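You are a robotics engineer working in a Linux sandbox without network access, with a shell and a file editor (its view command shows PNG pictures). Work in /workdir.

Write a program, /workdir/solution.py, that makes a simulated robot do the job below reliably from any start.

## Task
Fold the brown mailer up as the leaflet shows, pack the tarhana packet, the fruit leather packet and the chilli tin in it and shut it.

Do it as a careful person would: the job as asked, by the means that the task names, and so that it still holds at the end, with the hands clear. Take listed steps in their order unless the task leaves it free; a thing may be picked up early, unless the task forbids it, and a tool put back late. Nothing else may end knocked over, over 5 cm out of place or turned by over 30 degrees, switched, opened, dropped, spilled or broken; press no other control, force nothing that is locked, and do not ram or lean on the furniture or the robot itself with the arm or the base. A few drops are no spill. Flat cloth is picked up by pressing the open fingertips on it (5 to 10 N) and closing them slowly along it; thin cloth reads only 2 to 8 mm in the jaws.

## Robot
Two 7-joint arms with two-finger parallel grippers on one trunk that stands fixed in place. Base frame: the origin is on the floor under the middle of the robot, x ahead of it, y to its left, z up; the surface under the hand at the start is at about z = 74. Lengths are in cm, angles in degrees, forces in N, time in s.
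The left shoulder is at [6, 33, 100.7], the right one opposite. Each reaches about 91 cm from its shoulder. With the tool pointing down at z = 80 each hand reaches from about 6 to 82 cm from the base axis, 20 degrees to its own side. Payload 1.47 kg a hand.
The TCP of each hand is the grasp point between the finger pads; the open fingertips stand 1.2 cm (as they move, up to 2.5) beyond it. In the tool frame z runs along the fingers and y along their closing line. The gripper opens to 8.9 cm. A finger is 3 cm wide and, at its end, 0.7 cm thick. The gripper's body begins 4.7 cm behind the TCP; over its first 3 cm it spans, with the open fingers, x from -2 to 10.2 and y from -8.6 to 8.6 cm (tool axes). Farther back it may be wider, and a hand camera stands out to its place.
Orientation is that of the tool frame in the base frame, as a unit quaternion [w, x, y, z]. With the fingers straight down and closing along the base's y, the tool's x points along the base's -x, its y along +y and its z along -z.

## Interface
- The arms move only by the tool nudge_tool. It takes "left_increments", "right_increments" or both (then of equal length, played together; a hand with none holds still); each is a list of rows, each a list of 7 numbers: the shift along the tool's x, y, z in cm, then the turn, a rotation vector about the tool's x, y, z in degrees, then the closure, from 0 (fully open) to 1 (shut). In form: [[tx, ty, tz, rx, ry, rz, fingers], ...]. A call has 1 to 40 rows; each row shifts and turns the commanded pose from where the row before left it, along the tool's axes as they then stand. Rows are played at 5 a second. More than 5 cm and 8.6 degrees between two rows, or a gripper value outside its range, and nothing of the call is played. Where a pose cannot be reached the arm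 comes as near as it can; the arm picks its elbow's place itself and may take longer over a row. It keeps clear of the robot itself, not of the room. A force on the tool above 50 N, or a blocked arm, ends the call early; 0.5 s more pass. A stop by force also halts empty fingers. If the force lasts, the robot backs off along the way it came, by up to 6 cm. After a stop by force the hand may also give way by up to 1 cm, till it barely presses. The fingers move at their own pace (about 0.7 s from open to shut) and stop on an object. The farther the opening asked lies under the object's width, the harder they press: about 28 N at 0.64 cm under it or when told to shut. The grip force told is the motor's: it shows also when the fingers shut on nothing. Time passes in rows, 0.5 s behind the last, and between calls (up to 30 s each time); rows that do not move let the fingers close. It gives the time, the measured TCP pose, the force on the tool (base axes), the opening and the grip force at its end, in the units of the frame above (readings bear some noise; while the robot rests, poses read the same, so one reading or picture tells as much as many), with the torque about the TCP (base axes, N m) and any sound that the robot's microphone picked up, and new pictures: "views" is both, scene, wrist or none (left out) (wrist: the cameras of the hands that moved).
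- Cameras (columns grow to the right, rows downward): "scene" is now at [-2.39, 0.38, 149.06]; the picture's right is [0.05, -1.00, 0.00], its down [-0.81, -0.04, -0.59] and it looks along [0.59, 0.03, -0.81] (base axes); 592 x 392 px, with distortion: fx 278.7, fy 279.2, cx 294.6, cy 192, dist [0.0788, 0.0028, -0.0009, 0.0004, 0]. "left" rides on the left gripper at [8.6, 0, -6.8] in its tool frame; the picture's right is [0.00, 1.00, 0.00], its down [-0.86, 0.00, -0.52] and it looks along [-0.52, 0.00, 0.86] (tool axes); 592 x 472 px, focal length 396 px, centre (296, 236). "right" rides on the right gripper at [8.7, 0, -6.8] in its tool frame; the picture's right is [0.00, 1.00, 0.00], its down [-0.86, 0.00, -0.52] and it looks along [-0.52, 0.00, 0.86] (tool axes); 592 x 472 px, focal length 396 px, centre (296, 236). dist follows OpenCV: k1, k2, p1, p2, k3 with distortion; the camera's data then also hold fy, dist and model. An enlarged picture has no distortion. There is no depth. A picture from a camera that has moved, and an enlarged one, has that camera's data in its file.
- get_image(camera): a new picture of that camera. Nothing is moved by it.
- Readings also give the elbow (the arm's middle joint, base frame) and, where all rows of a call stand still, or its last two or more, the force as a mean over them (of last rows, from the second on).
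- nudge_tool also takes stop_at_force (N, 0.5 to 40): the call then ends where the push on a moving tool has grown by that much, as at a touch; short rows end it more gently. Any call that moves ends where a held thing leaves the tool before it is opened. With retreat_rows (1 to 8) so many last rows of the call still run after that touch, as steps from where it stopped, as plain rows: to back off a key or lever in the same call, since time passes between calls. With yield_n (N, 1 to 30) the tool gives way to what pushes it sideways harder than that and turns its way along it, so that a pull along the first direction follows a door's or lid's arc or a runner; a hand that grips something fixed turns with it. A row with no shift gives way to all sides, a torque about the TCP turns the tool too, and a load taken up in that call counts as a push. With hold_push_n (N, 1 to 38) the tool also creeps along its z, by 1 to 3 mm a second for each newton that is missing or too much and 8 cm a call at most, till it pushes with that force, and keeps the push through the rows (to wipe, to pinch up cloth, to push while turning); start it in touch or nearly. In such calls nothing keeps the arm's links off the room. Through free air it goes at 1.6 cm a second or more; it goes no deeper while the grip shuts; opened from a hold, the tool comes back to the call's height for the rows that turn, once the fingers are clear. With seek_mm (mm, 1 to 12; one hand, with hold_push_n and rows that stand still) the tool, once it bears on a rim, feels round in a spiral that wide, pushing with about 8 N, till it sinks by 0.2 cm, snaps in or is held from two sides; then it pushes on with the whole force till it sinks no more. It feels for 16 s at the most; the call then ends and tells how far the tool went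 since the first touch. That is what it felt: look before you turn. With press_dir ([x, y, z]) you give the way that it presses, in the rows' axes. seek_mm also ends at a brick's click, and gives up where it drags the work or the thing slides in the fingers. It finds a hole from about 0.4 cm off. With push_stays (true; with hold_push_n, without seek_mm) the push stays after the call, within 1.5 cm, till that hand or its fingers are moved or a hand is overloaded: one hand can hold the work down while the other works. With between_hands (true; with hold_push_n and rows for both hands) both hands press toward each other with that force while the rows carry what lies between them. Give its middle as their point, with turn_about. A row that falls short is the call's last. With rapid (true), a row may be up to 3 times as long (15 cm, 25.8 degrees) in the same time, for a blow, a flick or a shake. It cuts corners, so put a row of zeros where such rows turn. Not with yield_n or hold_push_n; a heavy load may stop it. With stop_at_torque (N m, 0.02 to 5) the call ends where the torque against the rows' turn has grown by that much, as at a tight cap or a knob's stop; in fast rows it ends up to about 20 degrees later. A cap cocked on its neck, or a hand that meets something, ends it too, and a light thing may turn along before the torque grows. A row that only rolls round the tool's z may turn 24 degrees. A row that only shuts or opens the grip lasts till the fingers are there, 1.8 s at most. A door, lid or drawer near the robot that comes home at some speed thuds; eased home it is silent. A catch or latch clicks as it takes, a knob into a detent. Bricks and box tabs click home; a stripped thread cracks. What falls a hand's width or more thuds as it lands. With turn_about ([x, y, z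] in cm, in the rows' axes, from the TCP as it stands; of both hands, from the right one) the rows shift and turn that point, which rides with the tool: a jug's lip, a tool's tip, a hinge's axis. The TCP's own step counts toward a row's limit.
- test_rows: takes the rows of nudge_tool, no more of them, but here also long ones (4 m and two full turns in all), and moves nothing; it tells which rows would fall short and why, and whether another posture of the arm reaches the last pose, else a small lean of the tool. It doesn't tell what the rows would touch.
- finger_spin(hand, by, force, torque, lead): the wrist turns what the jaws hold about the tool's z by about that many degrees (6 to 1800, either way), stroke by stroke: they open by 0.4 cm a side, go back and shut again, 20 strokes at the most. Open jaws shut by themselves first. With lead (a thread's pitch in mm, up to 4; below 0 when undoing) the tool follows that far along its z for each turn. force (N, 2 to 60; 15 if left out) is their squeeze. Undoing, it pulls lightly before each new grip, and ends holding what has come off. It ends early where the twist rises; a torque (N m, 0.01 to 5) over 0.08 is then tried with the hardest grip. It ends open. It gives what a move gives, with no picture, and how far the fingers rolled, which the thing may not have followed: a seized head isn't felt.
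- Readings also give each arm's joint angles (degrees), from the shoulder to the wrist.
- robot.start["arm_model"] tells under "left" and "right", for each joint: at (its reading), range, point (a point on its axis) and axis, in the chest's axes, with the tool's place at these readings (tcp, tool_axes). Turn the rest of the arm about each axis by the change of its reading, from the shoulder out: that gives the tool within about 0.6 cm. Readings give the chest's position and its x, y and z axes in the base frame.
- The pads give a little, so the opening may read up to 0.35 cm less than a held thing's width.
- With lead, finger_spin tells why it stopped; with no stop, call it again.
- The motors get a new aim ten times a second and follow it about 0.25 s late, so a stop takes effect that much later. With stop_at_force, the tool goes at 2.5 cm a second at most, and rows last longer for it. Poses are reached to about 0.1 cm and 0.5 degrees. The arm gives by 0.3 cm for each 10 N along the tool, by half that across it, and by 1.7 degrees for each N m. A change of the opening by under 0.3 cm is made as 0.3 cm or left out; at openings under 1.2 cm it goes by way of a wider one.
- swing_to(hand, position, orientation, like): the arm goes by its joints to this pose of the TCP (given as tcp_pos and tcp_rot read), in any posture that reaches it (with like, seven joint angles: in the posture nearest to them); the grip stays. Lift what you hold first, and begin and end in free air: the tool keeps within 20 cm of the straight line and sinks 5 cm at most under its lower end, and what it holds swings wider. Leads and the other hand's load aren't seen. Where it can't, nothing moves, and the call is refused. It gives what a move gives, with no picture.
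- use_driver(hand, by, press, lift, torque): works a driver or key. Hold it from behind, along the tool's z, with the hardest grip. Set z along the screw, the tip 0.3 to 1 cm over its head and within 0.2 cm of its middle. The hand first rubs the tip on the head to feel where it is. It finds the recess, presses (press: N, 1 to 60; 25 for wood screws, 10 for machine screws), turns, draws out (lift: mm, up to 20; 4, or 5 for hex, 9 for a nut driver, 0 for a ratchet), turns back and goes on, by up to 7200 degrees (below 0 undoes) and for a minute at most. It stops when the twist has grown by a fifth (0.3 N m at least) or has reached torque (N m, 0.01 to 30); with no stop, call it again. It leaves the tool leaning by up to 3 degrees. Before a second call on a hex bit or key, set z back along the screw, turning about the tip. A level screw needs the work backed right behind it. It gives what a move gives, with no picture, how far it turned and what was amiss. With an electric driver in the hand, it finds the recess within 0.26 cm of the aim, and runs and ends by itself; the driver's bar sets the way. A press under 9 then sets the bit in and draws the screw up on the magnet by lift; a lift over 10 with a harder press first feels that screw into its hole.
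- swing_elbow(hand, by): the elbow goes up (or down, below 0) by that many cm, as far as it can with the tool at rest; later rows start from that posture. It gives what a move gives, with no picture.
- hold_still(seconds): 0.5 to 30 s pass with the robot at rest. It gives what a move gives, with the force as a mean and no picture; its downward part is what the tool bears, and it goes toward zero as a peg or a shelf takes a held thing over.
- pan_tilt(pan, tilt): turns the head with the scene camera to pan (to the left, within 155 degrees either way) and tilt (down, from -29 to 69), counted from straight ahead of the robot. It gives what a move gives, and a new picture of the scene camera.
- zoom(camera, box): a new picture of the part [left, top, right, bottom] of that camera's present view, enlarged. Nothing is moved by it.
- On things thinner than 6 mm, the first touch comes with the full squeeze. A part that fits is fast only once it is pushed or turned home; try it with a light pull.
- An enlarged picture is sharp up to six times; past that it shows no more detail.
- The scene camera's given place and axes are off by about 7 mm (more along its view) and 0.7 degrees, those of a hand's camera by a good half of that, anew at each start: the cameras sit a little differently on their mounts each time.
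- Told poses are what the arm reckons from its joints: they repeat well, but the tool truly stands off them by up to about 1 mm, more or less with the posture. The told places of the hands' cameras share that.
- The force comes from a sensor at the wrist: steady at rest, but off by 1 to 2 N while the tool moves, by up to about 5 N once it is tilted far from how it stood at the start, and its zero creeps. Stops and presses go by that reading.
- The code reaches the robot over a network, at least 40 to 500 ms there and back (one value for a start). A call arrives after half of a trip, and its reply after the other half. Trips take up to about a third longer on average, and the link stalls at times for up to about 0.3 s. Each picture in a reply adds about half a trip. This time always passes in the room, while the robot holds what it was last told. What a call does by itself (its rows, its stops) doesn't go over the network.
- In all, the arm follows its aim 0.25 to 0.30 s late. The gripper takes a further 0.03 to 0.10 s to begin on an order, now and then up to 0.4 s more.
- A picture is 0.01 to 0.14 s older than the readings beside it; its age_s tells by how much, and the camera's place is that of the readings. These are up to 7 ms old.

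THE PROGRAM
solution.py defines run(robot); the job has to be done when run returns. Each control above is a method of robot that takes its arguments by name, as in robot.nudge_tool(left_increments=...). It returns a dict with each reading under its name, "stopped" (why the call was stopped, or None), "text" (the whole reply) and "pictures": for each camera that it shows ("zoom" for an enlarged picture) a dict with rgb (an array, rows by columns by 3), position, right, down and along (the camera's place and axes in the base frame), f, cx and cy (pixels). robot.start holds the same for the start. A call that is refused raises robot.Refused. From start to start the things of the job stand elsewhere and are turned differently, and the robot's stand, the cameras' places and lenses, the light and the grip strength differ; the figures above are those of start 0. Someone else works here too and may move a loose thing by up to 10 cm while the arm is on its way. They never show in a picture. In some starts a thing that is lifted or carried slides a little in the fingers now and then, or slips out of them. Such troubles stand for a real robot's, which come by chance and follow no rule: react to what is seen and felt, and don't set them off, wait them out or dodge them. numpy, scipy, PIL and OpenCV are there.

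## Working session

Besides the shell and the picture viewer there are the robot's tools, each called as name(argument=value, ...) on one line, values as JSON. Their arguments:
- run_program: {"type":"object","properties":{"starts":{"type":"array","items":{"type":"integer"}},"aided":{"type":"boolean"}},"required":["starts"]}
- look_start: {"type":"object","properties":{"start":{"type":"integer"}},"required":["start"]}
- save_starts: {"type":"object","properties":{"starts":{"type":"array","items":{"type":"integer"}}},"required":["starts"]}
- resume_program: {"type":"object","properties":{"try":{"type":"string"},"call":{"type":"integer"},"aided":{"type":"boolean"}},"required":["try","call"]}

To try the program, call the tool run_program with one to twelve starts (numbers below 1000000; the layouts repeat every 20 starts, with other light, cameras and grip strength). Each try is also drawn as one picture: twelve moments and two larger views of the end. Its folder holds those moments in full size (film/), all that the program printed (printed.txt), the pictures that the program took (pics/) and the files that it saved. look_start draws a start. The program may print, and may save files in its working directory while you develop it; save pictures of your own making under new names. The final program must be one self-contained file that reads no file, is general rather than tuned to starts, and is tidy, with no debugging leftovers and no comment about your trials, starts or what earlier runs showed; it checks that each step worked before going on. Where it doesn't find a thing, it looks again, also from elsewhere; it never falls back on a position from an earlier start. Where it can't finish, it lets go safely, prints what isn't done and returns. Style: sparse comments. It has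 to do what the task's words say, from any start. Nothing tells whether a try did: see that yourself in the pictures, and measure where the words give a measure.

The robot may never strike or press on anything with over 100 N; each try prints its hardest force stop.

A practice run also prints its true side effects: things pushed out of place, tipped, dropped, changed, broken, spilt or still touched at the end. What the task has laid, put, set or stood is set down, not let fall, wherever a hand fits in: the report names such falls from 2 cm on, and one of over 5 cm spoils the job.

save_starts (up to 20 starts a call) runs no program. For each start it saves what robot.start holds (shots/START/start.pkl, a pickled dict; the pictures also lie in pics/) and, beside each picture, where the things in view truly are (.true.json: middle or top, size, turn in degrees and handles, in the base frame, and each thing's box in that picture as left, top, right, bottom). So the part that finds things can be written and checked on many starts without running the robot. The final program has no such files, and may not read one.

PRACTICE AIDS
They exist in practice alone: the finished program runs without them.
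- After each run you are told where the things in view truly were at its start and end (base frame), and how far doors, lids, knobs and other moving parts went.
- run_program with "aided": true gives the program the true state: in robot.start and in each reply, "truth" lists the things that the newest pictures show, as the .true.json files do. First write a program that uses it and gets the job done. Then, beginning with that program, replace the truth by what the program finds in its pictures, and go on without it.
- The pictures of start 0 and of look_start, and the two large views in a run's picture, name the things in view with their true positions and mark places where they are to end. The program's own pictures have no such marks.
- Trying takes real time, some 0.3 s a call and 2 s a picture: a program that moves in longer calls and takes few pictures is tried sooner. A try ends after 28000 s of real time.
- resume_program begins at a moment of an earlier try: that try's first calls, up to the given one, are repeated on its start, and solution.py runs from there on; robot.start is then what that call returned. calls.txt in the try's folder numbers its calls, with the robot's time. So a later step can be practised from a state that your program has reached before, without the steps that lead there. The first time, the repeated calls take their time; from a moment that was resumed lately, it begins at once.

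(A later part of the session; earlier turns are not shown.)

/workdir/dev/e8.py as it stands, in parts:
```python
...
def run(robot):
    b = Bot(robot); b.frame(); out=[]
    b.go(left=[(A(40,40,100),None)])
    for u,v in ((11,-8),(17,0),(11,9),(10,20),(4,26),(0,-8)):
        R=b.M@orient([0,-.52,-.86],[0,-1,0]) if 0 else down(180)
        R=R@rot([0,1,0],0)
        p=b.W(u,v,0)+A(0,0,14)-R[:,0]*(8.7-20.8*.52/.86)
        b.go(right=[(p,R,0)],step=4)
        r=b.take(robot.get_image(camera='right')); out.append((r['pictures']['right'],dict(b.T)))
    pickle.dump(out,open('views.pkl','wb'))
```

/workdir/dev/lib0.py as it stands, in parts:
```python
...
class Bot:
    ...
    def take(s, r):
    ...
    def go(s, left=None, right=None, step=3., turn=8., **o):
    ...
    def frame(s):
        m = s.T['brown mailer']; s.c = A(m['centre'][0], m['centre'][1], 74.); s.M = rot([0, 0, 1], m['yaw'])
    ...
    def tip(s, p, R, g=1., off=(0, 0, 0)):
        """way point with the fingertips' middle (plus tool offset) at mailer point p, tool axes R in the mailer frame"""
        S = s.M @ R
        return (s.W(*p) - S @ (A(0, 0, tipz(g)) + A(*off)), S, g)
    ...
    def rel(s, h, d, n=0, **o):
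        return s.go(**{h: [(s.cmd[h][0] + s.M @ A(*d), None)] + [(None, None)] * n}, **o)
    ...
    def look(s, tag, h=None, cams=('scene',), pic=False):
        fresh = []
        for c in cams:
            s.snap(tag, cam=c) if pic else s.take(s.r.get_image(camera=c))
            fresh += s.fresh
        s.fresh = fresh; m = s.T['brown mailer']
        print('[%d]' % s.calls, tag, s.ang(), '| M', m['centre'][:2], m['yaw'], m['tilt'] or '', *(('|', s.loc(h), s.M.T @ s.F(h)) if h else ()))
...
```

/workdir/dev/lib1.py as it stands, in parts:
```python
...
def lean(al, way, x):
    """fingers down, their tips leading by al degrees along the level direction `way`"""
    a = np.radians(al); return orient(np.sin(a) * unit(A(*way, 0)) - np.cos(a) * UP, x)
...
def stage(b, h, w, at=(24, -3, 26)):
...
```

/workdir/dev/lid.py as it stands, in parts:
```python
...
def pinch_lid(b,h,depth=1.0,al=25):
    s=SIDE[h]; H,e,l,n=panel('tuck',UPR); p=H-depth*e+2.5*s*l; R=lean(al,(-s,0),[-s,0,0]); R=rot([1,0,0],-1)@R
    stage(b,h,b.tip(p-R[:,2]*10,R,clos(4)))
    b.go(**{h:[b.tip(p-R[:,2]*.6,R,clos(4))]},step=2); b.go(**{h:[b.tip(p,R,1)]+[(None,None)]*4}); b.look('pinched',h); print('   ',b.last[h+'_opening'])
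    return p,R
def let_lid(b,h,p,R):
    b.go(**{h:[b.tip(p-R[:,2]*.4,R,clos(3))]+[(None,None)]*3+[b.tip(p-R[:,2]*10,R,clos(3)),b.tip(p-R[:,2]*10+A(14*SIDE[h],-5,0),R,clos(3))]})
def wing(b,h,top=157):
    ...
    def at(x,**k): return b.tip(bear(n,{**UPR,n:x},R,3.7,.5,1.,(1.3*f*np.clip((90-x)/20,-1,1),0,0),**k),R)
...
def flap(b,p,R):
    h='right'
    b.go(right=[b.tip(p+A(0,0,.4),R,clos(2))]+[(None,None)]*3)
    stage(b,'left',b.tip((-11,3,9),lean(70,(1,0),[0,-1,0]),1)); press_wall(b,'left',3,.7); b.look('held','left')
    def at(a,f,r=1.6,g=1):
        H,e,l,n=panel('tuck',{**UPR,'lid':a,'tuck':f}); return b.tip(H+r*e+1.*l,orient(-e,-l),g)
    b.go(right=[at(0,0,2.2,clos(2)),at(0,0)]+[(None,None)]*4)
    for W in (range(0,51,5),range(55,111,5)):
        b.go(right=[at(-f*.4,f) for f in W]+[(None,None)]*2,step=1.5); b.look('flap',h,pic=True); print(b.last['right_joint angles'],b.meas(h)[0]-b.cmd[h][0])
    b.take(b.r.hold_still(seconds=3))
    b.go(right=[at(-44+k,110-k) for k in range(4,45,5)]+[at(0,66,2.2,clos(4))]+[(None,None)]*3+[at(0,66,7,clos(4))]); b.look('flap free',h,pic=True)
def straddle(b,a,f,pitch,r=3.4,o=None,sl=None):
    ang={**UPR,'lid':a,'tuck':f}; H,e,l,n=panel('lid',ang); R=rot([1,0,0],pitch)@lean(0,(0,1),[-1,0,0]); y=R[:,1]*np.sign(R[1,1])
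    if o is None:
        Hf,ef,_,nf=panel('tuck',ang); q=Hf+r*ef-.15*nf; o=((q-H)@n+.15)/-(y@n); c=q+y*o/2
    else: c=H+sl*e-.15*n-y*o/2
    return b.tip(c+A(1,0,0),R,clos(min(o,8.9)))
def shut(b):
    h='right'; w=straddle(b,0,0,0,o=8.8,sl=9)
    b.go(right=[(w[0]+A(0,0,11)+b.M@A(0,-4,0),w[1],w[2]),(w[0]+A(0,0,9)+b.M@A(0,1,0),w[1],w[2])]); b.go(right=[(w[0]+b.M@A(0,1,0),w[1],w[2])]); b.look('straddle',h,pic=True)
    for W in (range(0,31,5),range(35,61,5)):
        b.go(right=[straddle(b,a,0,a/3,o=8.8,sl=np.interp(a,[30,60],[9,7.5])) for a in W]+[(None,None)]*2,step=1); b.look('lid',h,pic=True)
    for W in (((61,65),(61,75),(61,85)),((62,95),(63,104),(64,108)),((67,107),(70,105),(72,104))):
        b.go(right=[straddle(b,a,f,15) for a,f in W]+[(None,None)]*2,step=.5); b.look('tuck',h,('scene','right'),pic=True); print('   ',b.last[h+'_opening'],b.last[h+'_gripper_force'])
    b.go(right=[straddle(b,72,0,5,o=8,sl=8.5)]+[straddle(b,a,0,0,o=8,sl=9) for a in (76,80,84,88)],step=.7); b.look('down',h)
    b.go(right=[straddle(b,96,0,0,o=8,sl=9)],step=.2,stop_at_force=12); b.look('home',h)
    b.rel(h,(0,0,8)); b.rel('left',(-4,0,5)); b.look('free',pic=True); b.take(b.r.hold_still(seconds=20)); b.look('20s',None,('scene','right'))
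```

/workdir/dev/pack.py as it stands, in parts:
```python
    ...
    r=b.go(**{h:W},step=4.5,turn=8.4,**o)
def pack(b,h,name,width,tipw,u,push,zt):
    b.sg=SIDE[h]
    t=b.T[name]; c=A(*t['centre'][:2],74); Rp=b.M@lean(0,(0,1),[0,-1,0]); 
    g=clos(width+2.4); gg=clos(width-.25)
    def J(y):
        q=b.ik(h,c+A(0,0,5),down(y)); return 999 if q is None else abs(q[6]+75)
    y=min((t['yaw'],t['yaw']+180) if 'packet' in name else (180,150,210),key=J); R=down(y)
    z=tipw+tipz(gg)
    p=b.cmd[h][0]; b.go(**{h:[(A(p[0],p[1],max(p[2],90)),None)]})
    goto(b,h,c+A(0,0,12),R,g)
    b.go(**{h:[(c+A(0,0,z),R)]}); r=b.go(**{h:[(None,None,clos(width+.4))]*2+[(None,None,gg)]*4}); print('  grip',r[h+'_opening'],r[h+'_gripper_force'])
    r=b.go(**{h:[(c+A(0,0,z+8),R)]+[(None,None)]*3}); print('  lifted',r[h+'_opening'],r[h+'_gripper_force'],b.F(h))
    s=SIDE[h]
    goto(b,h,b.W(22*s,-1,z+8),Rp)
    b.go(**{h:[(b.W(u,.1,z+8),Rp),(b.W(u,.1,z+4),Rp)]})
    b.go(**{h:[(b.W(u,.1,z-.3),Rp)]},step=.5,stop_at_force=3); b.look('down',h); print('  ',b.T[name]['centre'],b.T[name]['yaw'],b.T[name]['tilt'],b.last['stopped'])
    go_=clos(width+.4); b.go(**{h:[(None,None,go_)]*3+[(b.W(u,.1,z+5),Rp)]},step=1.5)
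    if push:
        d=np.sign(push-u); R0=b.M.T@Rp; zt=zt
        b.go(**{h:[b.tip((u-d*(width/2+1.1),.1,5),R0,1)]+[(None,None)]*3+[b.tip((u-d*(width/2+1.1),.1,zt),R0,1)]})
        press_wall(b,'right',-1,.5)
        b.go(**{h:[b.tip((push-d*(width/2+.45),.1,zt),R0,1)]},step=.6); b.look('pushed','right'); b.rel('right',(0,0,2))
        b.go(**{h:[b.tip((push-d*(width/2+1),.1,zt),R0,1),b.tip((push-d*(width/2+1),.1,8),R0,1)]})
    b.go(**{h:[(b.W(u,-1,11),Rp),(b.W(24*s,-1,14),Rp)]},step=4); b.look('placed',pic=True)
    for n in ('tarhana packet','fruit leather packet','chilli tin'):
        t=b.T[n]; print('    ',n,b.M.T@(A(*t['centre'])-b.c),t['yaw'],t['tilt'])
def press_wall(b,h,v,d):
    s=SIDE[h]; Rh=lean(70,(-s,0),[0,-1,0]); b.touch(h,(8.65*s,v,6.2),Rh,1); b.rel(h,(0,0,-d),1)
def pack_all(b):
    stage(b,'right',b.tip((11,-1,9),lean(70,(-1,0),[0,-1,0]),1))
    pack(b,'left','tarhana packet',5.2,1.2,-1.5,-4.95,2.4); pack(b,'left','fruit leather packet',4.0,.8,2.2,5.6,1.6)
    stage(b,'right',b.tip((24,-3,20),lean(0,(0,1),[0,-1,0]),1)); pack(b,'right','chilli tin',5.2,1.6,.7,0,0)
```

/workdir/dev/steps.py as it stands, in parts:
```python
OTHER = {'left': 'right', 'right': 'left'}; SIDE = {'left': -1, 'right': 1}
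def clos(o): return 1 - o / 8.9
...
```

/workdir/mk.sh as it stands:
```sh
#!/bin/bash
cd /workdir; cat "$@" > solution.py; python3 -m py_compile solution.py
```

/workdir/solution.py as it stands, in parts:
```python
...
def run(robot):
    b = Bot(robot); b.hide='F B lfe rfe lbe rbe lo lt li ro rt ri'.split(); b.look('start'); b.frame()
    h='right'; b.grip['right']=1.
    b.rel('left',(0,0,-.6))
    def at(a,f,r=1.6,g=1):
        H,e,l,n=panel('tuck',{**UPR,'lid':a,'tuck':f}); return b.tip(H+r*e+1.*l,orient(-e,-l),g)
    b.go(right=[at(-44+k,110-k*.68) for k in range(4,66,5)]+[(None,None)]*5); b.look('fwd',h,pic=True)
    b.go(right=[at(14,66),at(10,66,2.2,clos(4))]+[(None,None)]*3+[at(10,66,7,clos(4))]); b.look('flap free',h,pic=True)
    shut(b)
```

resume_program(try="040_start17", call=358, aided=true)

```text
start 17: the program ran to its end; ended at 693 s after 32 calls; force stops 0; side effects: pc box lid is still touched; picture: runs/041_start17/film.png
truly, at the start (base frame, cm): brown mailer middle [48.2, -0.2, 74.1], turned -83.0 degrees; tarhana packet middle [72.9, 29.4, 75.4], turned 54.0 degrees; brown mailer inside top [48.6, -0.2, 74.3], turned -83.0 degrees; fruit leather packet middle [57.0, 27.2, 75.0], turned -46.0 degrees; chilli tin middle [43.9, -41.4, 75.5], turned -164.0 degrees; brown mailer right front ear middle [41.0, -12.9, 74.1], turned to -0.0 degrees (shut 90.0, open 0.0); brown mailer right inner wall middle [50.5, -18.3, 74.1], turned to 0.0 degrees (shut 90.0, open 0.0); brown mailer right wall top middle [50.1, -15.3, 74.1], turned to 0.0 degrees (shut 90.0, open 0.0); brown mailer right outer wall middle [49.7, -12.2, 74.1], turned to 0.0 degrees (shut 90.0, open 0.0); brown mailer left inner wall middle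 [45.9, 17.9, 74.1], turned to 0.0 degrees (shut 90.0, open 0.0); brown mailer left wall top middle [46.3, 14.9, 74.1], turned to 0.0 degrees (shut 90.0, open 0.0); brown mailer left outer wall middle [46.7, 11.8, 74.1], turned to 0.0 degrees (shut 90.0, open 0.0); brown mailer left front ear middle [38.0, 10.3, 74.1], turned to -0.0 degrees (shut 90.0, open 0.0); brown mailer front wall middle [39.4, -1.3, 74.1], turned to 0.0 degrees (shut 90.0, open 0.0); brown mailer left back ear middle [55.5, 12.5, 74.1], turned to 0.0 degrees (shut 90.0, open 0.0); brown mailer right back ear middle [58.4, -10.7, 74.1], turned to 0.0 degrees (shut 90.0, open 0.0)
truly, at the end (base frame, cm): brown mailer middle [43.5, -0.4, 74.1], turned -97.0 degrees; tarhana packet middle [44.3, 5.2, 75.7], turned -7.0 degrees; fruit leather packet middle [42.8, -6.2, 75.3], turned 173.0 degrees; brown mailer tuck flap middle [37.7, 0.3, 86.0], turned to 56.6 degrees (shut 90.0, open 0.0); brown mailer lid middle [44.7, -0.5, 83.2], turned to 51.7 degrees (shut 90.0, open 0.0); brown mailer left lid wing middle [44.4, 7.7, 81.7], turned to 92.8 degrees (shut 90.0, open 0.0); brown mailer left wall top middle [44.6, 8.6, 79.6], turned to 93.3 degrees (shut 90.0, open 0.0); brown mailer right lid wing middle [42.3, -8.5, 81.7], turned to 91.4 degrees (shut 90.0, open 0.0); brown mailer front wall middle [37.4, 0.4, 76.9], turned to 89.5 degrees (shut 90.0, open 0.0); brown mailer left outer wall middle [44.7, 8.9, 76.9], turned to 89.5 degrees (shut 90.0, open 0.0); brown mailer left inner wall middle [44.6, 8.2, 76.9], turned to 86.0 degrees (shut 90.0, open 0.0); brown mailer right wall top middle [42.3, -9.3, 79.6], turned to 91.1 degrees (shut 90.0, open 0.0); brown mailer right inner wall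 middle [42.4, -9.0, 76.9], turned to 88.1 degrees (shut 90.0, open 0.0); brown mailer right outer wall middle [42.3, -9.7, 76.9], turned to 89.5 degrees (shut 90.0, open 0.0); brown mailer back wall middle [49.5, -1.2, 76.9], turned to 91.4 degrees (shut 90.0, open 0.0); mailer leaflet middle [89.8, -1.3, 87.3], turned -89.0 degrees
truly, parts that move: brown mailer right front ear turns from 90 (shut) to 0 (open) degrees: -0 at the start, -0 to -0 on the way, -0 at the end; brown mailer right inner wall turns from 90 (shut) to 0 (open) degrees: 0 at the start, 0 to 88.1 on the way, 88.1 at the end; brown mailer right wall top turns from 90 (shut) to 0 (open) degrees: 0 at the start, 0 to 91.2 on the way, 91.1 at the end; brown mailer right outer wall turns from 90 (shut) to 0 (open) degrees: 0 at the start, 0 to 89.5 on the way, 89.5 at the end; brown mailer left inner wall turns from 90 (shut) to 0 (open) degrees: 0 at the start, 0 to 91.3 on the way, 86 at the end; brown mailer left wall top turns from 90 (shut) to 0 (open) degrees: 0 at the start, 0 to 93.3 on the way, 93.3 at the end; brown mailer left outer wall turns from 90 (shut) to 0 (open) degrees: 0 at the start, 0 to 90.5 on the way, 89.5 at the end; brown mailer left front ear turns from 90 (shut) to 0 (open) degrees: -0 at the start, -0 to -0 on the way, -0 at the end
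[1] start lid=-40 tuck=110 lw=93 rw=91 | M [44.6, -0.4] -89.0 
[4] fwd lid=14 tuck=72 lw=93 rw=91 | M [44.6, -0.4] -89.0  | [ 0.91  0.82 17.34] [-1.11 -0.68  8.4 ]
[6] flap free lid=3 tuck=59 lw=93 rw=91 | M [44.6, -0.4] -89.0  | [ 1.   -2.35 18.98] [0.41 0.59 0.6 ]
[9] straddle lid=3 tuck=59 lw=93 rw=91 | M [44.6, -0.4] -89.0  | [ 1.04  3.21 14.42] [0.52 0.99 1.1 ]
[11] lid lid=26? tuck=59 lw=94 rw=91 | M [44.6, -0.4] -89.0  | [ 0.93 -2.27 12.66] [-0.66  2.31  2.2 ]
[13] lid lid=56 tuck=59 lw=96 rw=91 | M [44.6, -0.4] -89.0  | [ 0.86 -4.15  8.03] [-0.18  1.1   4.7 ]
[16] tuck lid=58 tuck=49 lw=94 rw=91 | M [44.5, -0.4] -90.0  | [ 0.8  -3.84 10.12] [ 6.45 -8.51 17.3 ]
    6.44 27.8
[19] tuck lid=66 tuck=38 lw=94 rw=91? | M [45.8, 0.0] -88.0  | [ 0.63 -3.26  9.01] [  8.63 -21.05  22.2 ]
    6.64 27.8
[22] tuck lid=76 tuck=26 lw=94 rw=91? | M [46.3, 0.1] -87.0  | [ 0.64 -3.38  7.37] [  7.71 -22.44  19.1 ]
    7.48 27.3
[24] down lid=70 tuck=44 lw=94 rw=91? | M [46.3, 0.1] -87.0  | [ 0.85 -5.12  7.77] [ 8.65 14.25 27.4 ]
[26] home lid=70 tuck=77 lw=94 rw=91? | M [46.3, 0.1] -87.0  | [ 0.56 -5.27  6.13] [ 0.11 17.7  17.2 ]
   NEWKEY stopped in row 3 (right hand) the held thing left the tool; the commanded pose is now the measured one
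[29] free lid=52 tuck=57 lw=93 rw=91 | M [43.5, -0.4] -97.0 
[32] 20s lid=52 tuck=57 lw=93 rw=91 | M [43.5, -0.4] -97.0
```

```bash
cd /workdir && cat sheet.py crop.py; python3 sheet.py 041 's*.png' 4 0.6; ls runs/041_start17
```

```text
import sys,glob,os
from PIL import Image, ImageDraw
d=sys.argv[1]
if d=='last': d=sorted(glob.glob('/workdir/runs/*'),key=lambda p:(int(os.path.basename(p).split('_')[0]),p))[-1]
elif not os.path.isdir(d): d=glob.glob('/workdir/runs/'+d+'*')[0]
pat=sys.argv[2] if len(sys.argv)>2 else 's*.png'
cols=int(sys.argv[3]) if len(sys.argv)>3 else 3
sc=float(sys.argv[4]) if len(sys.argv)>4 else .75
fs=[f for p in pat.split(',') for f in sorted(glob.glob(d+'/'+p))]
ims=[Image.open(f).convert('RGB') for f in fs]
w=int(max(i.size[0] for i in ims)*sc); h=int(max(i.size[1] for i in ims)*sc)
W=Image.new('RGB',(w*cols,h*((len(ims)+cols-1)//cols)))
for k,(f,i) in enumerate(zip(fs,ims)):
    i=i.resize((int(i.size[0]*sc),int(i.size[1]*sc)),Image.LANCZOS); ImageDraw.Draw(i).text((3,3),os.path.basename(f)[:-4],fill=(255,255,0))
    W.paste(i,((k%cols)*w,(k//cols)*h))
W.save('/workdir/v/a.png'); print(d,len(fs),W.size)
import sys,glob,os
from PIL import Image, ImageDraw
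d=sorted(glob.glob('/workdir/runs/*'),key=lambda p:(int(os.path.basename(p).split('_')[0]),p))[-1] if sys.argv[1]=='last' else glob.glob('/workdir/runs/'+sys.argv[1]+'*')[0]
fs=sorted(glob.glob(d+'/s[0-9]*.png')); a=sys.argv[2] if len(sys.argv)>2 else ':'
fs=eval('fs['+a+']'); box=eval(sys.argv[3]) if len(sys.argv)>3 else (215,130,385,270)
n=min(4,len(fs)); W=Image.new('RGB',(n*340,(len(fs)+3)//4*280))
for k,f in enumerate(fs):
    i=Image.open(f); i=(i.crop(box) if i.size==(592,392) and '_z' not in f else i).resize((340,280),Image.LANCZOS); ImageDraw.Draw(i).text((3,3),os.path.basename(f)[:-4],fill=(255,255,0))
    W.paste(i,(k%4*340,k//4*280))
W.save('/workdir/v/a.png')
/workdir/runs/041_start17 12 (1420, 849)
calls.txt
film
film.png
pics
printed.txt
s01_fwd.png
s02_flap free.png
s03_straddle.png
s04_lid.png
s05_lid.png
s06_tuck.png
s07_tuck.png
s08_tuck.png
s09_tuck.png
s10_tuck.png
s11_tuck.png
s12_free.png
solution.py
```

View /workdir/v/a.png

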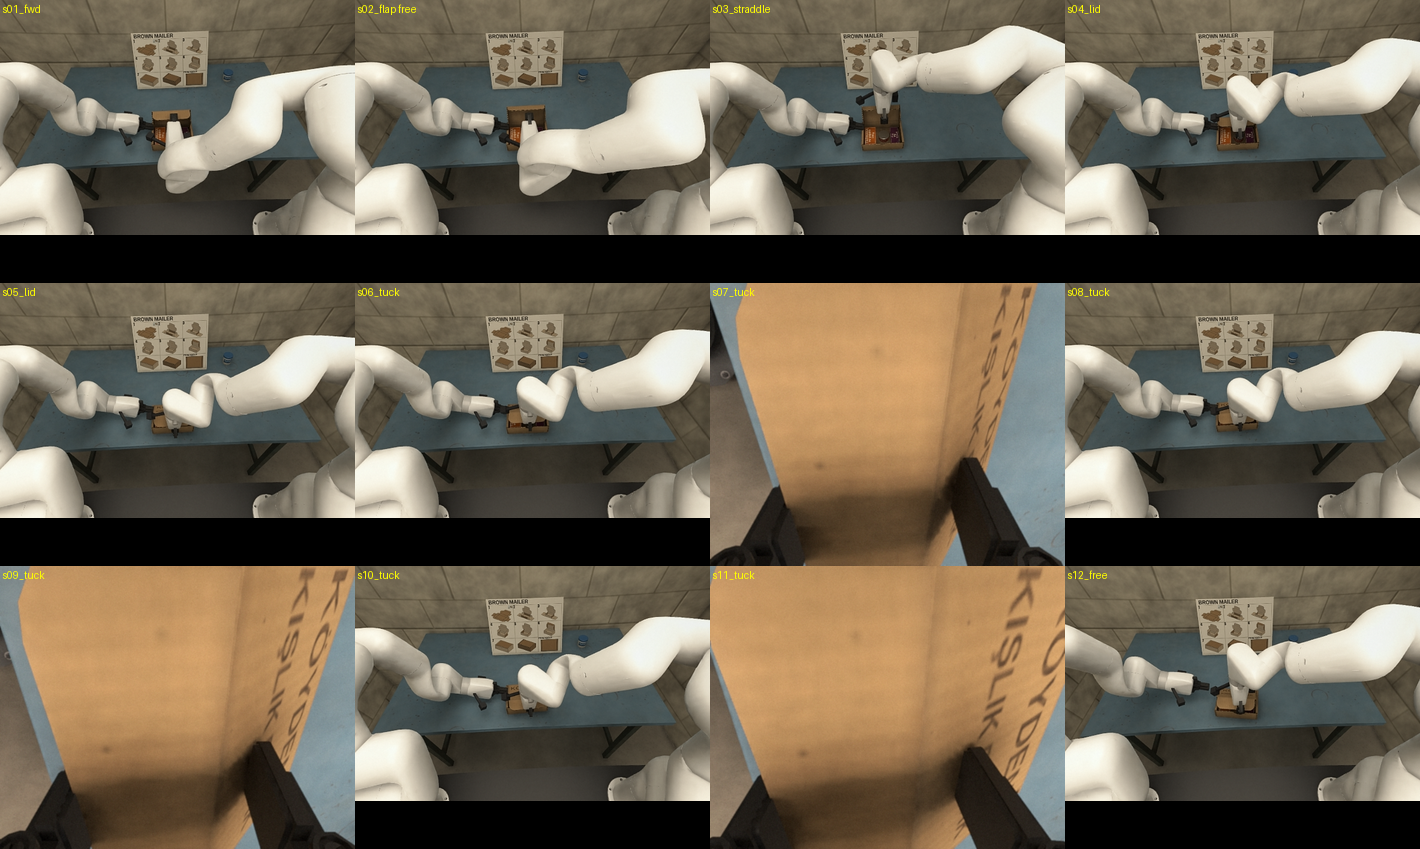

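```bash
cd /workdir && cat > dev/e10.py <<'EOF'
def run(robot):
    b = Bot(robot); b.hide='F B lfe rfe lbe rbe lo lt li ro rt ri'.split(); b.look('start'); b.frame()
    h='right'
    b.rel('left',(0,0,-.6))
    b.go(right=[straddle(b,a,0,0,o=8.8,sl=np.interp(a,[0,50],[9,10.3])) for a in range(0,51,5)]+[(None,None)]*2,step=1); b.look('lid',h)
    for W in (((50,45,-5),(50,55,-3),(50,65,2)),((51,75,8),(52,85,13)),((53,95,17),(54,104,20),(56,108,20)),((60,108,20),(64,107,20)),((67,107,20),(70,105,20),(72,104,20))):
        b.go(right=[straddle(b,a,f,p,r=3.8) for a,f,p in W]+[(None,None)]*2,step=.5); b.look('tuck',h,('scene','right'),pic=True); print('   ',b.last[h+'_opening'],b.last[h+'_gripper_force'])
    b.go(right=[straddle(b,72,0,5,o=8,sl=8.5)]+[straddle(b,a,0,0,o=8,sl=9) for a in (76,80,84,88)],step=.7); b.look('down',h)
    b.go(right=[straddle(b,96,0,0,o=8,sl=9)],step=.2,stop_at_force=12); b.look('home',h)
    b.rel(h,(0,0,12)); b.rel('left',(-4,0,5)); b.look('free',pic=True); b.take(b.r.hold_still(seconds=20)); b.look('20s',None,('scene','right'),pic=True)
EOF
./mk.sh dev/lib0.py dev/lib1.py dev/steps.py dev/pack.py dev/lid.py dev/e10.py
```

```text
(no output)
```

resume_program(try="041_start17", call=367, aided=true)

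```text
start 17: the program ran to its end; ended at 696 s after 29 calls; force stops 0; side effects: none; picture: runs/042_start17/film.png
truly, at the start (base frame, cm): brown mailer middle [48.2, -0.2, 74.1], turned -83.0 degrees; tarhana packet middle [72.9, 29.4, 75.4], turned 54.0 degrees; brown mailer inside top [48.6, -0.2, 74.3], turned -83.0 degrees; fruit leather packet middle [57.0, 27.2, 75.0], turned -46.0 degrees; chilli tin middle [43.9, -41.4, 75.5], turned -164.0 degrees; brown mailer right front ear middle [41.0, -12.9, 74.1], turned to -0.0 degrees (shut 90.0, open 0.0); brown mailer right inner wall middle [50.5, -18.3, 74.1], turned to 0.0 degrees (shut 90.0, open 0.0); brown mailer right wall top middle [50.1, -15.3, 74.1], turned to 0.0 degrees (shut 90.0, open 0.0); brown mailer right outer wall middle [49.7, -12.2, 74.1], turned to 0.0 degrees (shut 90.0, open 0.0); brown mailer left inner wall middle [45.9, 17.9, 74.1], turned to 0.0 degrees (shut 90.0, open 0.0); brown mailer left wall top middle [46.3, 14.9, 74.1], turned to 0.0 degrees (shut 90.0, open 0.0); brown mailer left outer wall middle [46.7, 11.8, 74.1], turned to 0.0 degrees (shut 90.0, open 0.0); brown mailer left front ear middle [38.0, 10.3, 74.1], turned to -0.0 degrees (shut 90.0, open 0.0); brown mailer front wall middle [39.4, -1.3, 74.1], turned to 0.0 degrees (shut 90.0, open 0.0); brown mailer left back ear middle [55.5, 12.5, 74.1], turned to 0.0 degrees (shut 90.0, open 0.0); brown mailer right back ear middle [58.4, -10.7, 74.1], turned to 0.0 degrees (shut 90.0, open 0.0)
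truly, at the end (base frame, cm): brown mailer middle [44.1, 1.2, 74.1], turned -91.0 degrees; fruit leather packet middle [44.1, -4.7, 75.3], turned 180.0 degrees; chilli tin middle [44.3, 0.4, 75.8], turned -135.0 degrees; brown mailer left wall top middle [44.2, 10.2, 79.6], turned to 94.3 degrees (shut 90.0, open 0.0); brown mailer left lid wing middle [43.7, 9.3, 79.8], turned to 92.9 degrees (shut 90.0, open 0.0); brown mailer left outer wall middle [44.2, 10.5, 76.9], turned to 89.5 degrees (shut 90.0, open 0.0); brown mailer left inner wall middle [44.2, 9.8, 76.9], turned to 84.9 degrees (shut 90.0, open 0.0); brown mailer tuck flap middle [38.5, 1.2, 81.3], turned to 101.3 degrees (shut 90.0, open 0.0); brown mailer lid middle [44.5, 1.2, 81.6], turned to 69.3 degrees (shut 90.0, open 0.0); brown mailer right lid wing middle [43.6, -7.0, 79.8], turned to 91.4 degrees (shut 90.0, open 0.0); brown mailer back wall middle [50.2, 1.1, 76.9], turned to 91.2 degrees (shut 90.0, open 0.0); brown mailer right wall top middle [44.0, -7.9, 79.6], turned to 91.2 degrees (shut 90.0, open 0.0); brown mailer front wall middle [37.9, 1.2, 76.9], turned to 89.0 degrees (shut 90.0, open 0.0); brown mailer right front ear middle [40.5, -7.8, 76.8], turned to 89.5 degrees (shut 90.0, open 0.0); brown mailer right inner wall middle [44.0, -7.5, 76.9], turned to 88.1 degrees (shut 90.0, open 0.0); brown mailer right outer wall middle [44.0, -8.2, 76.9], turned to 89.5 degrees (shut 90.0, open 0.0)
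truly, parts that move: brown mailer right front ear turns from 90 (shut) to 0 (open) degrees: -0 at the start, -0 to 89.5 on the way, 89.5 at the end; brown mailer right inner wall turns from 90 (shut) to 0 (open) degrees: 0 at the start, 0 to 88.1 on the way, 88.1 at the end; brown mailer right wall top turns from 90 (shut) to 0 (open) degrees: 0 at the start, 0 to 91.2 on the way, 91.2 at the end; brown mailer right outer wall turns from 90 (shut) to 0 (open) degrees: 0 at the start, 0 to 89.5 on the way, 89.5 at the end; brown mailer left inner wall turns from 90 (shut) to 0 (open) degrees: 0 at the start, 0 to 91.2 on the way, 84.9 at the end; brown mailer left wall top turns from 90 (shut) to 0 (open) degrees: 0 at the start, 0 to 94.3 on the way, 94.3 at the end; brown mailer left outer wall turns from 90 (shut) to 0 (open) degrees: 0 at the start, 0 to 90.5 on the way, 89.5 at the end; brown mailer left front ear turns from 90 (shut) to 0 (open) degrees: -0 at the start, -0 to -0 on the way, -0 at the end
[1] start lid=3 tuck=59 lw=93 rw=91 | M [44.6, -0.4] -89.0 
[4] lid lid=46 tuck=59 lw=96 rw=91 | M [44.6, -0.4] -89.0  | [ 0.92 -5.79 12.61] [1.55 2.97 1.5 ]
[7] tuck lid=46 tuck=68 lw=96 rw=91 | M [44.6, -0.4] -89.0  | [ 0.94 -3.72 12.25] [0.7  0.19 2.2 ]
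    5.15 0.7
[10] tuck lid=49 tuck=87 lw=96 rw=91 | M [44.6, -0.4] -89.0  | [ 0.92 -3.38 11.14] [ 0.59 -0.51  2.8 ]
    4.87 0.7
[13] tuck lid=53 tuck=108 lw=96 rw=91 | M [44.6, -0.4] -89.0  | [ 0.92 -2.7   9.77] [ 0.17 -1.9   3.8 ]
    4.65 1.2
[16] tuck lid=61 tuck=108 lw=96 rw=91 | M [44.6, -0.4] -89.0  | [ 0.92 -2.78  8.48] [ 1.64 -3.23  6.7 ]
    5.12 3.5
[19] tuck lid=70 tuck=104 lw=95 rw=91 | M [44.6, -0.4] -89.0  | [ 0.91 -2.67  7.04] [ 1.75 -2.73  6.3 ]
    6.13 4.4
[21] down lid=70 tuck=101 lw=95 rw=91 | M [44.6, -0.4] -89.0  | [ 0.84 -5.45  7.72] [ 7.11 11.98 20.8 ]
[23] home lid=70 tuck=101 lw=95 rw=91 | M [44.6, -0.4] -90.0  | [ 0.8  -4.66  6.99] [ 7.39 22.07 25.1 ]
[26] free lid=69 tuck=101 lw=93 rw=91 | M [44.1, 1.2] -91.0 
[29] 20s lid=69 tuck=101 lw=93 rw=91 | M [44.1, 1.2] -91.0
```

```bash
cd /workdir && python3 -c "
import json
d=json.load(open('shots/17/pics/000_scene.true.json'))
for t in d['things']:
    if 'wall' in t['name'] or 'ear' in t['name'] or 'wing' in t['name']: continue
    print(t)
print([k for k in d])
"; ls shots/17/pics start0/pics
```

```text
{'name': 'brown mailer', 'centre': [48.2, -0.2, 74.1], 'size': [18.6, 12.3, 0.3], 'yaw': -83.0, 'tilt': 0, 'foot_top_z': [74.0, 74.3], 'box': [254, 199, 322, 243]}
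{'name': 'tarhana packet', 'centre': [72.9, 29.4, 75.4], 'size': [9.5, 5.2, 2.8], 'yaw': 54.0, 'tilt': 0, 'foot_top_z': [74.0, 76.8], 'box': [184, 149, 214, 174]}
{'name': 'brown mailer inside', 'top': [48.6, -0.2, 74.3], 'size': [14.2, 9.6], 'yaw': -83.0}
{'name': 'fruit leather packet', 'centre': [57.0, 27.2, 75.0], 'size': [9.5, 4.0, 2.0], 'yaw': -46.0, 'tilt': 0, 'foot_top_z': [74.0, 76.0], 'box': [180, 185, 214, 213]}
{'name': 'chilli tin', 'centre': [43.9, -41.4, 75.5], 'size': [5.2, 5.2, 3.0], 'yaw': -164.0, 'tilt': 0, 'foot_top_z': [74.0, 77.0], 'box': [420, 215, 443, 235]}
['time_s', 'things']
shots/17/pics:
000_left.json
000_left.png
000_left.true.json
000_right.json
000_right.png
000_right.true.json
000_scene.json
000_scene.png
000_scene.true.json

start0/pics:
000_left.json
000_left.png
000_right.json
000_right.png
000_scene.json
000_scene.png
```

View /workdir/start0/pics/000_scene.png

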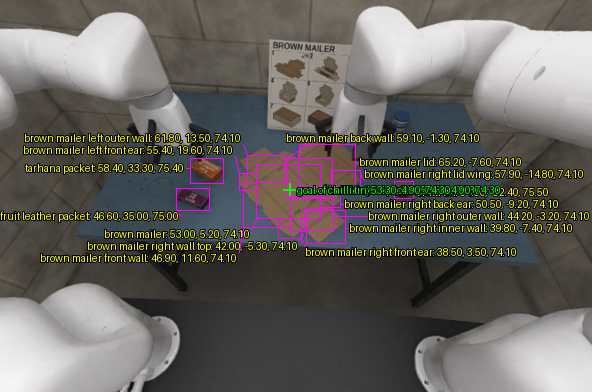

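```bash
cd /workdir
python3 - <<'EOF'
s=open('dev/pack.py').read()
s=s.replace("def pack(b,h,name,width,tipw,u,push,zt):","def pack(b,h,name,width,tipw,u,v,push,zt):")
s=s.replace("b.W(u,.1,","b.W(u,v,").replace("),.1,","),v,")
s=s.replace("press_wall(b,'right',-1,.5)","press_wall(b,OTHER[h],-1,.5)").replace("b.look('pushed','right'); b.rel('right',(0,0,2))","b.look('pushed',OTHER[h]); b.rel(OTHER[h],(0,0,2))")
s=s.replace("(width/2+.45)","(width/2+.8)").replace("(width/2+1.1)","(width/2+1.4)").replace("(width/2+1),","(width/2+1.3),").replace("8.65*s","8.95*s")
i=s.index("def pack_all")
s=s[:i]+'''def pack_all(b):
    stage(b,'right',b.tip((11,-1,9),lean(70,(-1,0),[0,-1,0]),1))
    pack(b,'left','fruit leather packet',4.0,.6,-2,.3,-5.45,1.6)
    stage(b,'right',b.tip((24,-3,20),lean(0,(0,1),[0,-1,0]),1)); stage(b,'left',b.tip((-11,-1,9),lean(70,(1,0),[0,-1,0]),1))
    pack(b,'right','chilli tin',5.2,1.3,2,-2.7,4.8,2.6)
    stage(b,'left',b.tip((-24,-3,20),lean(0,(0,1),[0,-1,0]),1)); pack(b,'left','tarhana packet',5.2,2.0,-.65,.8,0,0)
'''
open('dev/pack.py','w').write(s)
s=open('dev/lid.py').read()
i=s.index("    b.go(right=[at(-44+k,110-k)"); j=s.index("def straddle")
s=s[:i]+'''    b.go(right=[at(-44+k,110-k*.68) for k in range(4,66,5)]+[(None,None)]*5)
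    b.go(right=[at(14,66),at(10,66,2.2,clos(4))]+[(None,None)]*3+[at(10,66,7,clos(4))]); b.look('flap free',h,pic=True)
'''+s[j:]
i=s.index("    for W in (range(0,31,5)")
s=s[:i]+'''    b.go(right=[straddle(b,a,0,0,o=8.8,sl=np.interp(a,[0,50],[9,10.3])) for a in range(0,51,5)]+[(None,None)]*2,step=1); b.look('lid',h)
    for W in (((50,45,-5),(50,55,-3),(50,65,2),(51,75,8),(52,85,13),(53,95,17),(54,104,20),(56,108,20)),((60,108,20),(64,107,20),(67,107,20),(70,105,20),(73,104,20))):
        b.go(right=[straddle(b,a,f,p,r=3.8) for a,f,p in W]+[(None,None)]*2,step=.5); b.look('tuck',h,('scene','right'),pic=True)
    b.rel('left',(-4,0,3))
    b.go(right=[straddle(b,73,0,5,o=8,sl=8.5)]+[straddle(b,a,0,0,o=8,sl=9) for a in (76,80,84,88)],step=.7); b.look('down',h)
    b.go(right=[straddle(b,96,0,0,o=8,sl=9)],step=.2,stop_at_force=12); b.look('home',h)
    b.rel(h,(0,0,12)); b.rel('left',(-4,0,5)); b.look('free',pic=True); b.take(b.r.hold_still(seconds=20)); b.look('20s',None,('scene','right'),pic=True)
'''
open('dev/lid.py','w').write(s)
EOF
cat > dev/e10.py <<'EOF'
def run(robot):
    b = Bot(robot); b.hide='F B lfe rfe lbe rbe lo lt li ro rt ri'.split(); b.look('start'); b.frame()
    pack_all(b)
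    p,R=pinch_lid(b,'left'); wing(b,'right'); let_lid(b,'left',p,R)
    p,R=pinch_lid(b,'right'); wing(b,'left'); b.frame(); flap(b,p,R); shut(b)
EOF
./mk.sh dev/lib0.py dev/lib1.py dev/steps.py dev/pack.py dev/lid.py dev/e10.py
```

```text
(no output)
```

resume_program(try="035_start17", call=248, aided=true)

```text
start 17: the program ran to its end; ended at 712 s after 141 calls; force stops 0; side effects: none; picture: runs/043_start17/film.png
truly, at the start (base frame, cm): brown mailer middle [48.2, -0.2, 74.1], turned -83.0 degrees; tarhana packet middle [72.9, 29.4, 75.4], turned 54.0 degrees; brown mailer inside top [48.6, -0.2, 74.3], turned -83.0 degrees; fruit leather packet middle [57.0, 27.2, 75.0], turned -46.0 degrees; chilli tin middle [43.9, -41.4, 75.5], turned -164.0 degrees; brown mailer right front ear middle [41.0, -12.9, 74.1], turned to -0.0 degrees (shut 90.0, open 0.0); brown mailer right inner wall middle [50.5, -18.3, 74.1], turned to 0.0 degrees (shut 90.0, open 0.0); brown mailer right wall top middle [50.1, -15.3, 74.1], turned to 0.0 degrees (shut 90.0, open 0.0); brown mailer right outer wall middle [49.7, -12.2, 74.1], turned to 0.0 degrees (shut 90.0, open 0.0); brown mailer left inner wall middle [45.9, 17.9, 74.1], turned to 0.0 degrees (shut 90.0, open 0.0); brown mailer left wall top middle [46.3, 14.9, 74.1], turned to 0.0 degrees (shut 90.0, open 0.0); brown mailer left outer wall middle [46.7, 11.8, 74.1], turned to 0.0 degrees (shut 90.0, open 0.0); brown mailer left front ear middle [38.0, 10.3, 74.1], turned to -0.0 degrees (shut 90.0, open 0.0); brown mailer front wall middle [39.4, -1.3, 74.1], turned to 0.0 degrees (shut 90.0, open 0.0); brown mailer left back ear middle [55.5, 12.5, 74.1], turned to 0.0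 degrees (shut 90.0, open 0.0); brown mailer right back ear middle [58.4, -10.7, 74.1], turned to 0.0 degrees (shut 90.0, open 0.0)
truly, at the end (base frame, cm): brown mailer middle [43.7, -0.4, 74.1], turned -90.0 degrees; tarhana packet middle [44.5, 0.2, 75.7], turned 0.0 degrees; fruit leather packet middle [44.0, 5.0, 75.3], turned -180.0 degrees; brown mailer left wall top middle [43.7, 8.6, 79.7], turned to 88.0 degrees (shut 90.0, open 0.0); brown mailer lid middle [43.7, -0.4, 79.4], turned to 91.1 degrees (shut 90.0, open 0.0); brown mailer left outer wall middle [43.7, 9.0, 76.9], turned to 89.5 degrees (shut 90.0, open 0.0); brown mailer front wall middle [37.5, -0.4, 76.9], turned to 89.3 degrees (shut 90.0, open 0.0); brown mailer tuck flap middle [37.8, -0.4, 76.8], turned to 88.5 degrees (shut 90.0, open 0.0); brown mailer left inner wall middle [43.7, 8.2, 77.0], turned to 91.2 degrees (shut 90.0, open 0.0); brown mailer left lid wing middle [43.6, 7.7, 77.4], turned to 92.3 degrees (shut 90.0, open 0.0); brown mailer right wall top middle [43.7, -9.4, 79.6], turned to 91.1 degrees (shut 90.0, open 0.0); brown mailer left front ear middle [40.2, 8.6, 76.8], turned to 89.5 degrees (shut 90.0, open 0.0); brown mailer right lid wing middle [43.6, -8.5, 77.4], turned to 92.6 degrees (shut 90.0, open 0.0); brown mailer right front ear middle [40.2, -9.4, 76.8], turned to 89.5 degrees (shut 90.0, open 0.0); brown mailer right inner wall middle [43.7, -9.0, 76.9], turned to 88.1 degrees (shut 90.0, open 0.0); brown mailer right outer wall middle [43.7, -9.8, 76.9], turned to 89.5 degrees (shut 90.0, open 0.0)
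truly, parts that move: brown mailer right front ear turns from 90 (shut) to 0 (open) degrees: -0 at the start, -0 to 89.5 on the way, 89.5 at the end; brown mailer right inner wall turns from 90 (shut) to 0 (open) degrees: 0 at the start, 0 to 88.1 on the way, 88.1 at the end; brown mailer right wall top turns from 90 (shut) to 0 (open) degrees: 0 at the start, 0 to 91.2 on the way, 91.1 at the end; brown mailer right outer wall turns from 90 (shut) to 0 (open) degrees: 0 at the start, 0 to 90 on the way, 89.5 at the end; brown mailer left inner wall turns from 90 (shut) to 0 (open) degrees: 0 at the start, 0 to 91.3 on the way, 91.2 at the end; brown mailer left wall top turns from 90 (shut) to 0 (open) degrees: 0 at the start, 0 to 88 on the way, 88 at the end; brown mailer left outer wall turns from 90 (shut) to 0 (open) degrees: 0 at the start, 0 to 90.4 on the way, 89.5 at the end; brown mailer left front ear turns from 90 (shut) to 0 (open) degrees: -0 at the start, -0 to 90 on the way, 89.5 at the end
37.42    0.     62.52 -164.17] [18.2, -19.9, -3.0, 137.3, -1.3, 62.6, -163.0] [0.08 0.03 0.03]
  grip 5.15 4.9
  lifted 5.15 4.2 [ 0.7 -0.2 -0.9]
[62] down  | M [44.7, -0.3] -89.0  | [-0.62  0.75  2.27] [-0.5   0.01  0.7 ]
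   [45.5, 0.3, 75.7] 1.0 0 None
[65] placed  | M [44.7, -0.3] -89.0 
     tarhana packet [-0.59  0.81  1.7 ] 1.0 0
     fruit leather packet [-5.3   0.29  1.3 ] -179.0 0
     chilli tin [ 4.66 -2.58  1.8 ] -135.0 0
[71] pinched  | M [44.7, -0.3] -90.0  | [-2.6   6.37 16.78] [-1.49  0.33  3.2 ]
    0.31
[77] rw40 rw=27 | M [44.4, -0.2] -91.0  | [11.65  5.7  12.12] [3.15 2.95 0.9 ]
[79] rw157 rw=159 | M [44.5, -0.2] -90.0  | [ 5.03  3.16 12.11] [ 1.39 -0.72  1.  ]
[83] rw free rw=93 | M [44.5, -0.2] -90.0 
[90] pinched rw=93 | M [44.5, -0.3] -89.0  | [ 2.63  6.41 16.93] [2.91 0.75 4.  ]
    0.31
[96] lw40 lw=30 rw=93 | M [44.4, -0.3] -88.0  | [-11.57   5.67  12.18] [-3.06  2.55  0.8 ]
[98] lw157 lw=158 rw=93 | M [44.5, -0.3] -89.0  | [-4.96  3.13 12.14] [-1.42 -1.28  0.  ]
[102] lw free lw=92 rw=93 | M [44.5, -0.3] -89.0 
   NEWKEY stopped in row 6 (left hand) the force on the tool changed by as much as was asked; the commanded pose now lies on the row's line, as far along as the tool got
[110] held lw=92 rw=93 | M [44.5, -0.3] -89.0  | [-8.84  3.    6.16] [-2.14 -2.36 14.5 ]
[113] flap lid=-16 tuck=49 lw=92 rw=93 | M [44.5, -0.3] -89.0  | [ 0.89  9.78 18.66] [ 2.69 -0.45  7.5 ]
[28.1, 7.1, 10.0, 120.1, -33.6, 33.5, -28.3] [0.03 0.1  0.45]
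[115] flap lid=-40 tuck=110 lw=92 rw=93 | M [44.5, -0.3] -89.0  | [ 0.86 13.21 15.03] [ 1.48 -0.93  3.6 ]
[38.2, 14.8, 3.9, 126.5, -115.0, 41.2, 50.8] [-0.06  0.13  0.24]
[119] flap free lid=3 tuck=62 lw=92 rw=93 | M [44.4, -0.3] -89.0  | [ 1.04 -2.5  19.3 ] [0.31 0.79 1.  ]
[122] straddle lid=3 tuck=62 lw=92 rw=93 | M [44.4, -0.3] -89.0  | [ 1.02  3.1  14.61] [0.81 0.79 1.  ]
[124] lid lid=46 tuck=62 lw=92 rw=93 | M [44.4, -0.3] -89.0  | [ 0.98 -5.88 12.61] [1.63 1.67 3.1 ]
[127] tuck lid=53 tuck=107 lw=92 rw=93 | M [44.4, -0.3] -89.0  | [ 0.95 -2.82  9.82] [ 0.58 -1.41  3.3 ]
[130] tuck lid=70 tuck=103 lw=92 rw=93? | M [44.5, -0.3] -89.0  | [ 0.93 -2.85  6.84] [ 1.25 -2.92  6.5 ]
[133] down lid=85 tuck=94 lw=92 rw=93? | M [43.7, -0.4] -90.0  | [ 0.96 -6.84  6.32] [0.82 0.99 2.6 ]
[135] home lid=91 tuck=88 lw=92 rw=93? | M [43.7, -0.4] -90.0  | [ 0.92 -6.64  5.33] [2.34 2.06 7.2 ]
[138] free lid=91 tuck=88 lw=92 rw=93? | M [43.7, -0.4] -90.0 
[141] 20s lid=91 tuck=88 lw=92 rw=93 | M [43.7, -0.4] -90.0
```

```bash
cd /workdir && grep -n HEARD runs/043_start17/printed.txt
python3 - <<'EOF'
from PIL import Image
im=Image.open('runs/043_start17/film.png'); print(im.size)
import os; print(os.listdir('runs/043_start17/film'))
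EOF
```

```text
(1280, 1000)
['07_648s.png', '10_689s.png', '04_570s.png', '05_592s.png', '03_534s.png', '01_476s.png', '02_490s.png', '11_712s.png', '06_622s.png', '00_451s.png', '09_680s.png', '08_667s.png']
```

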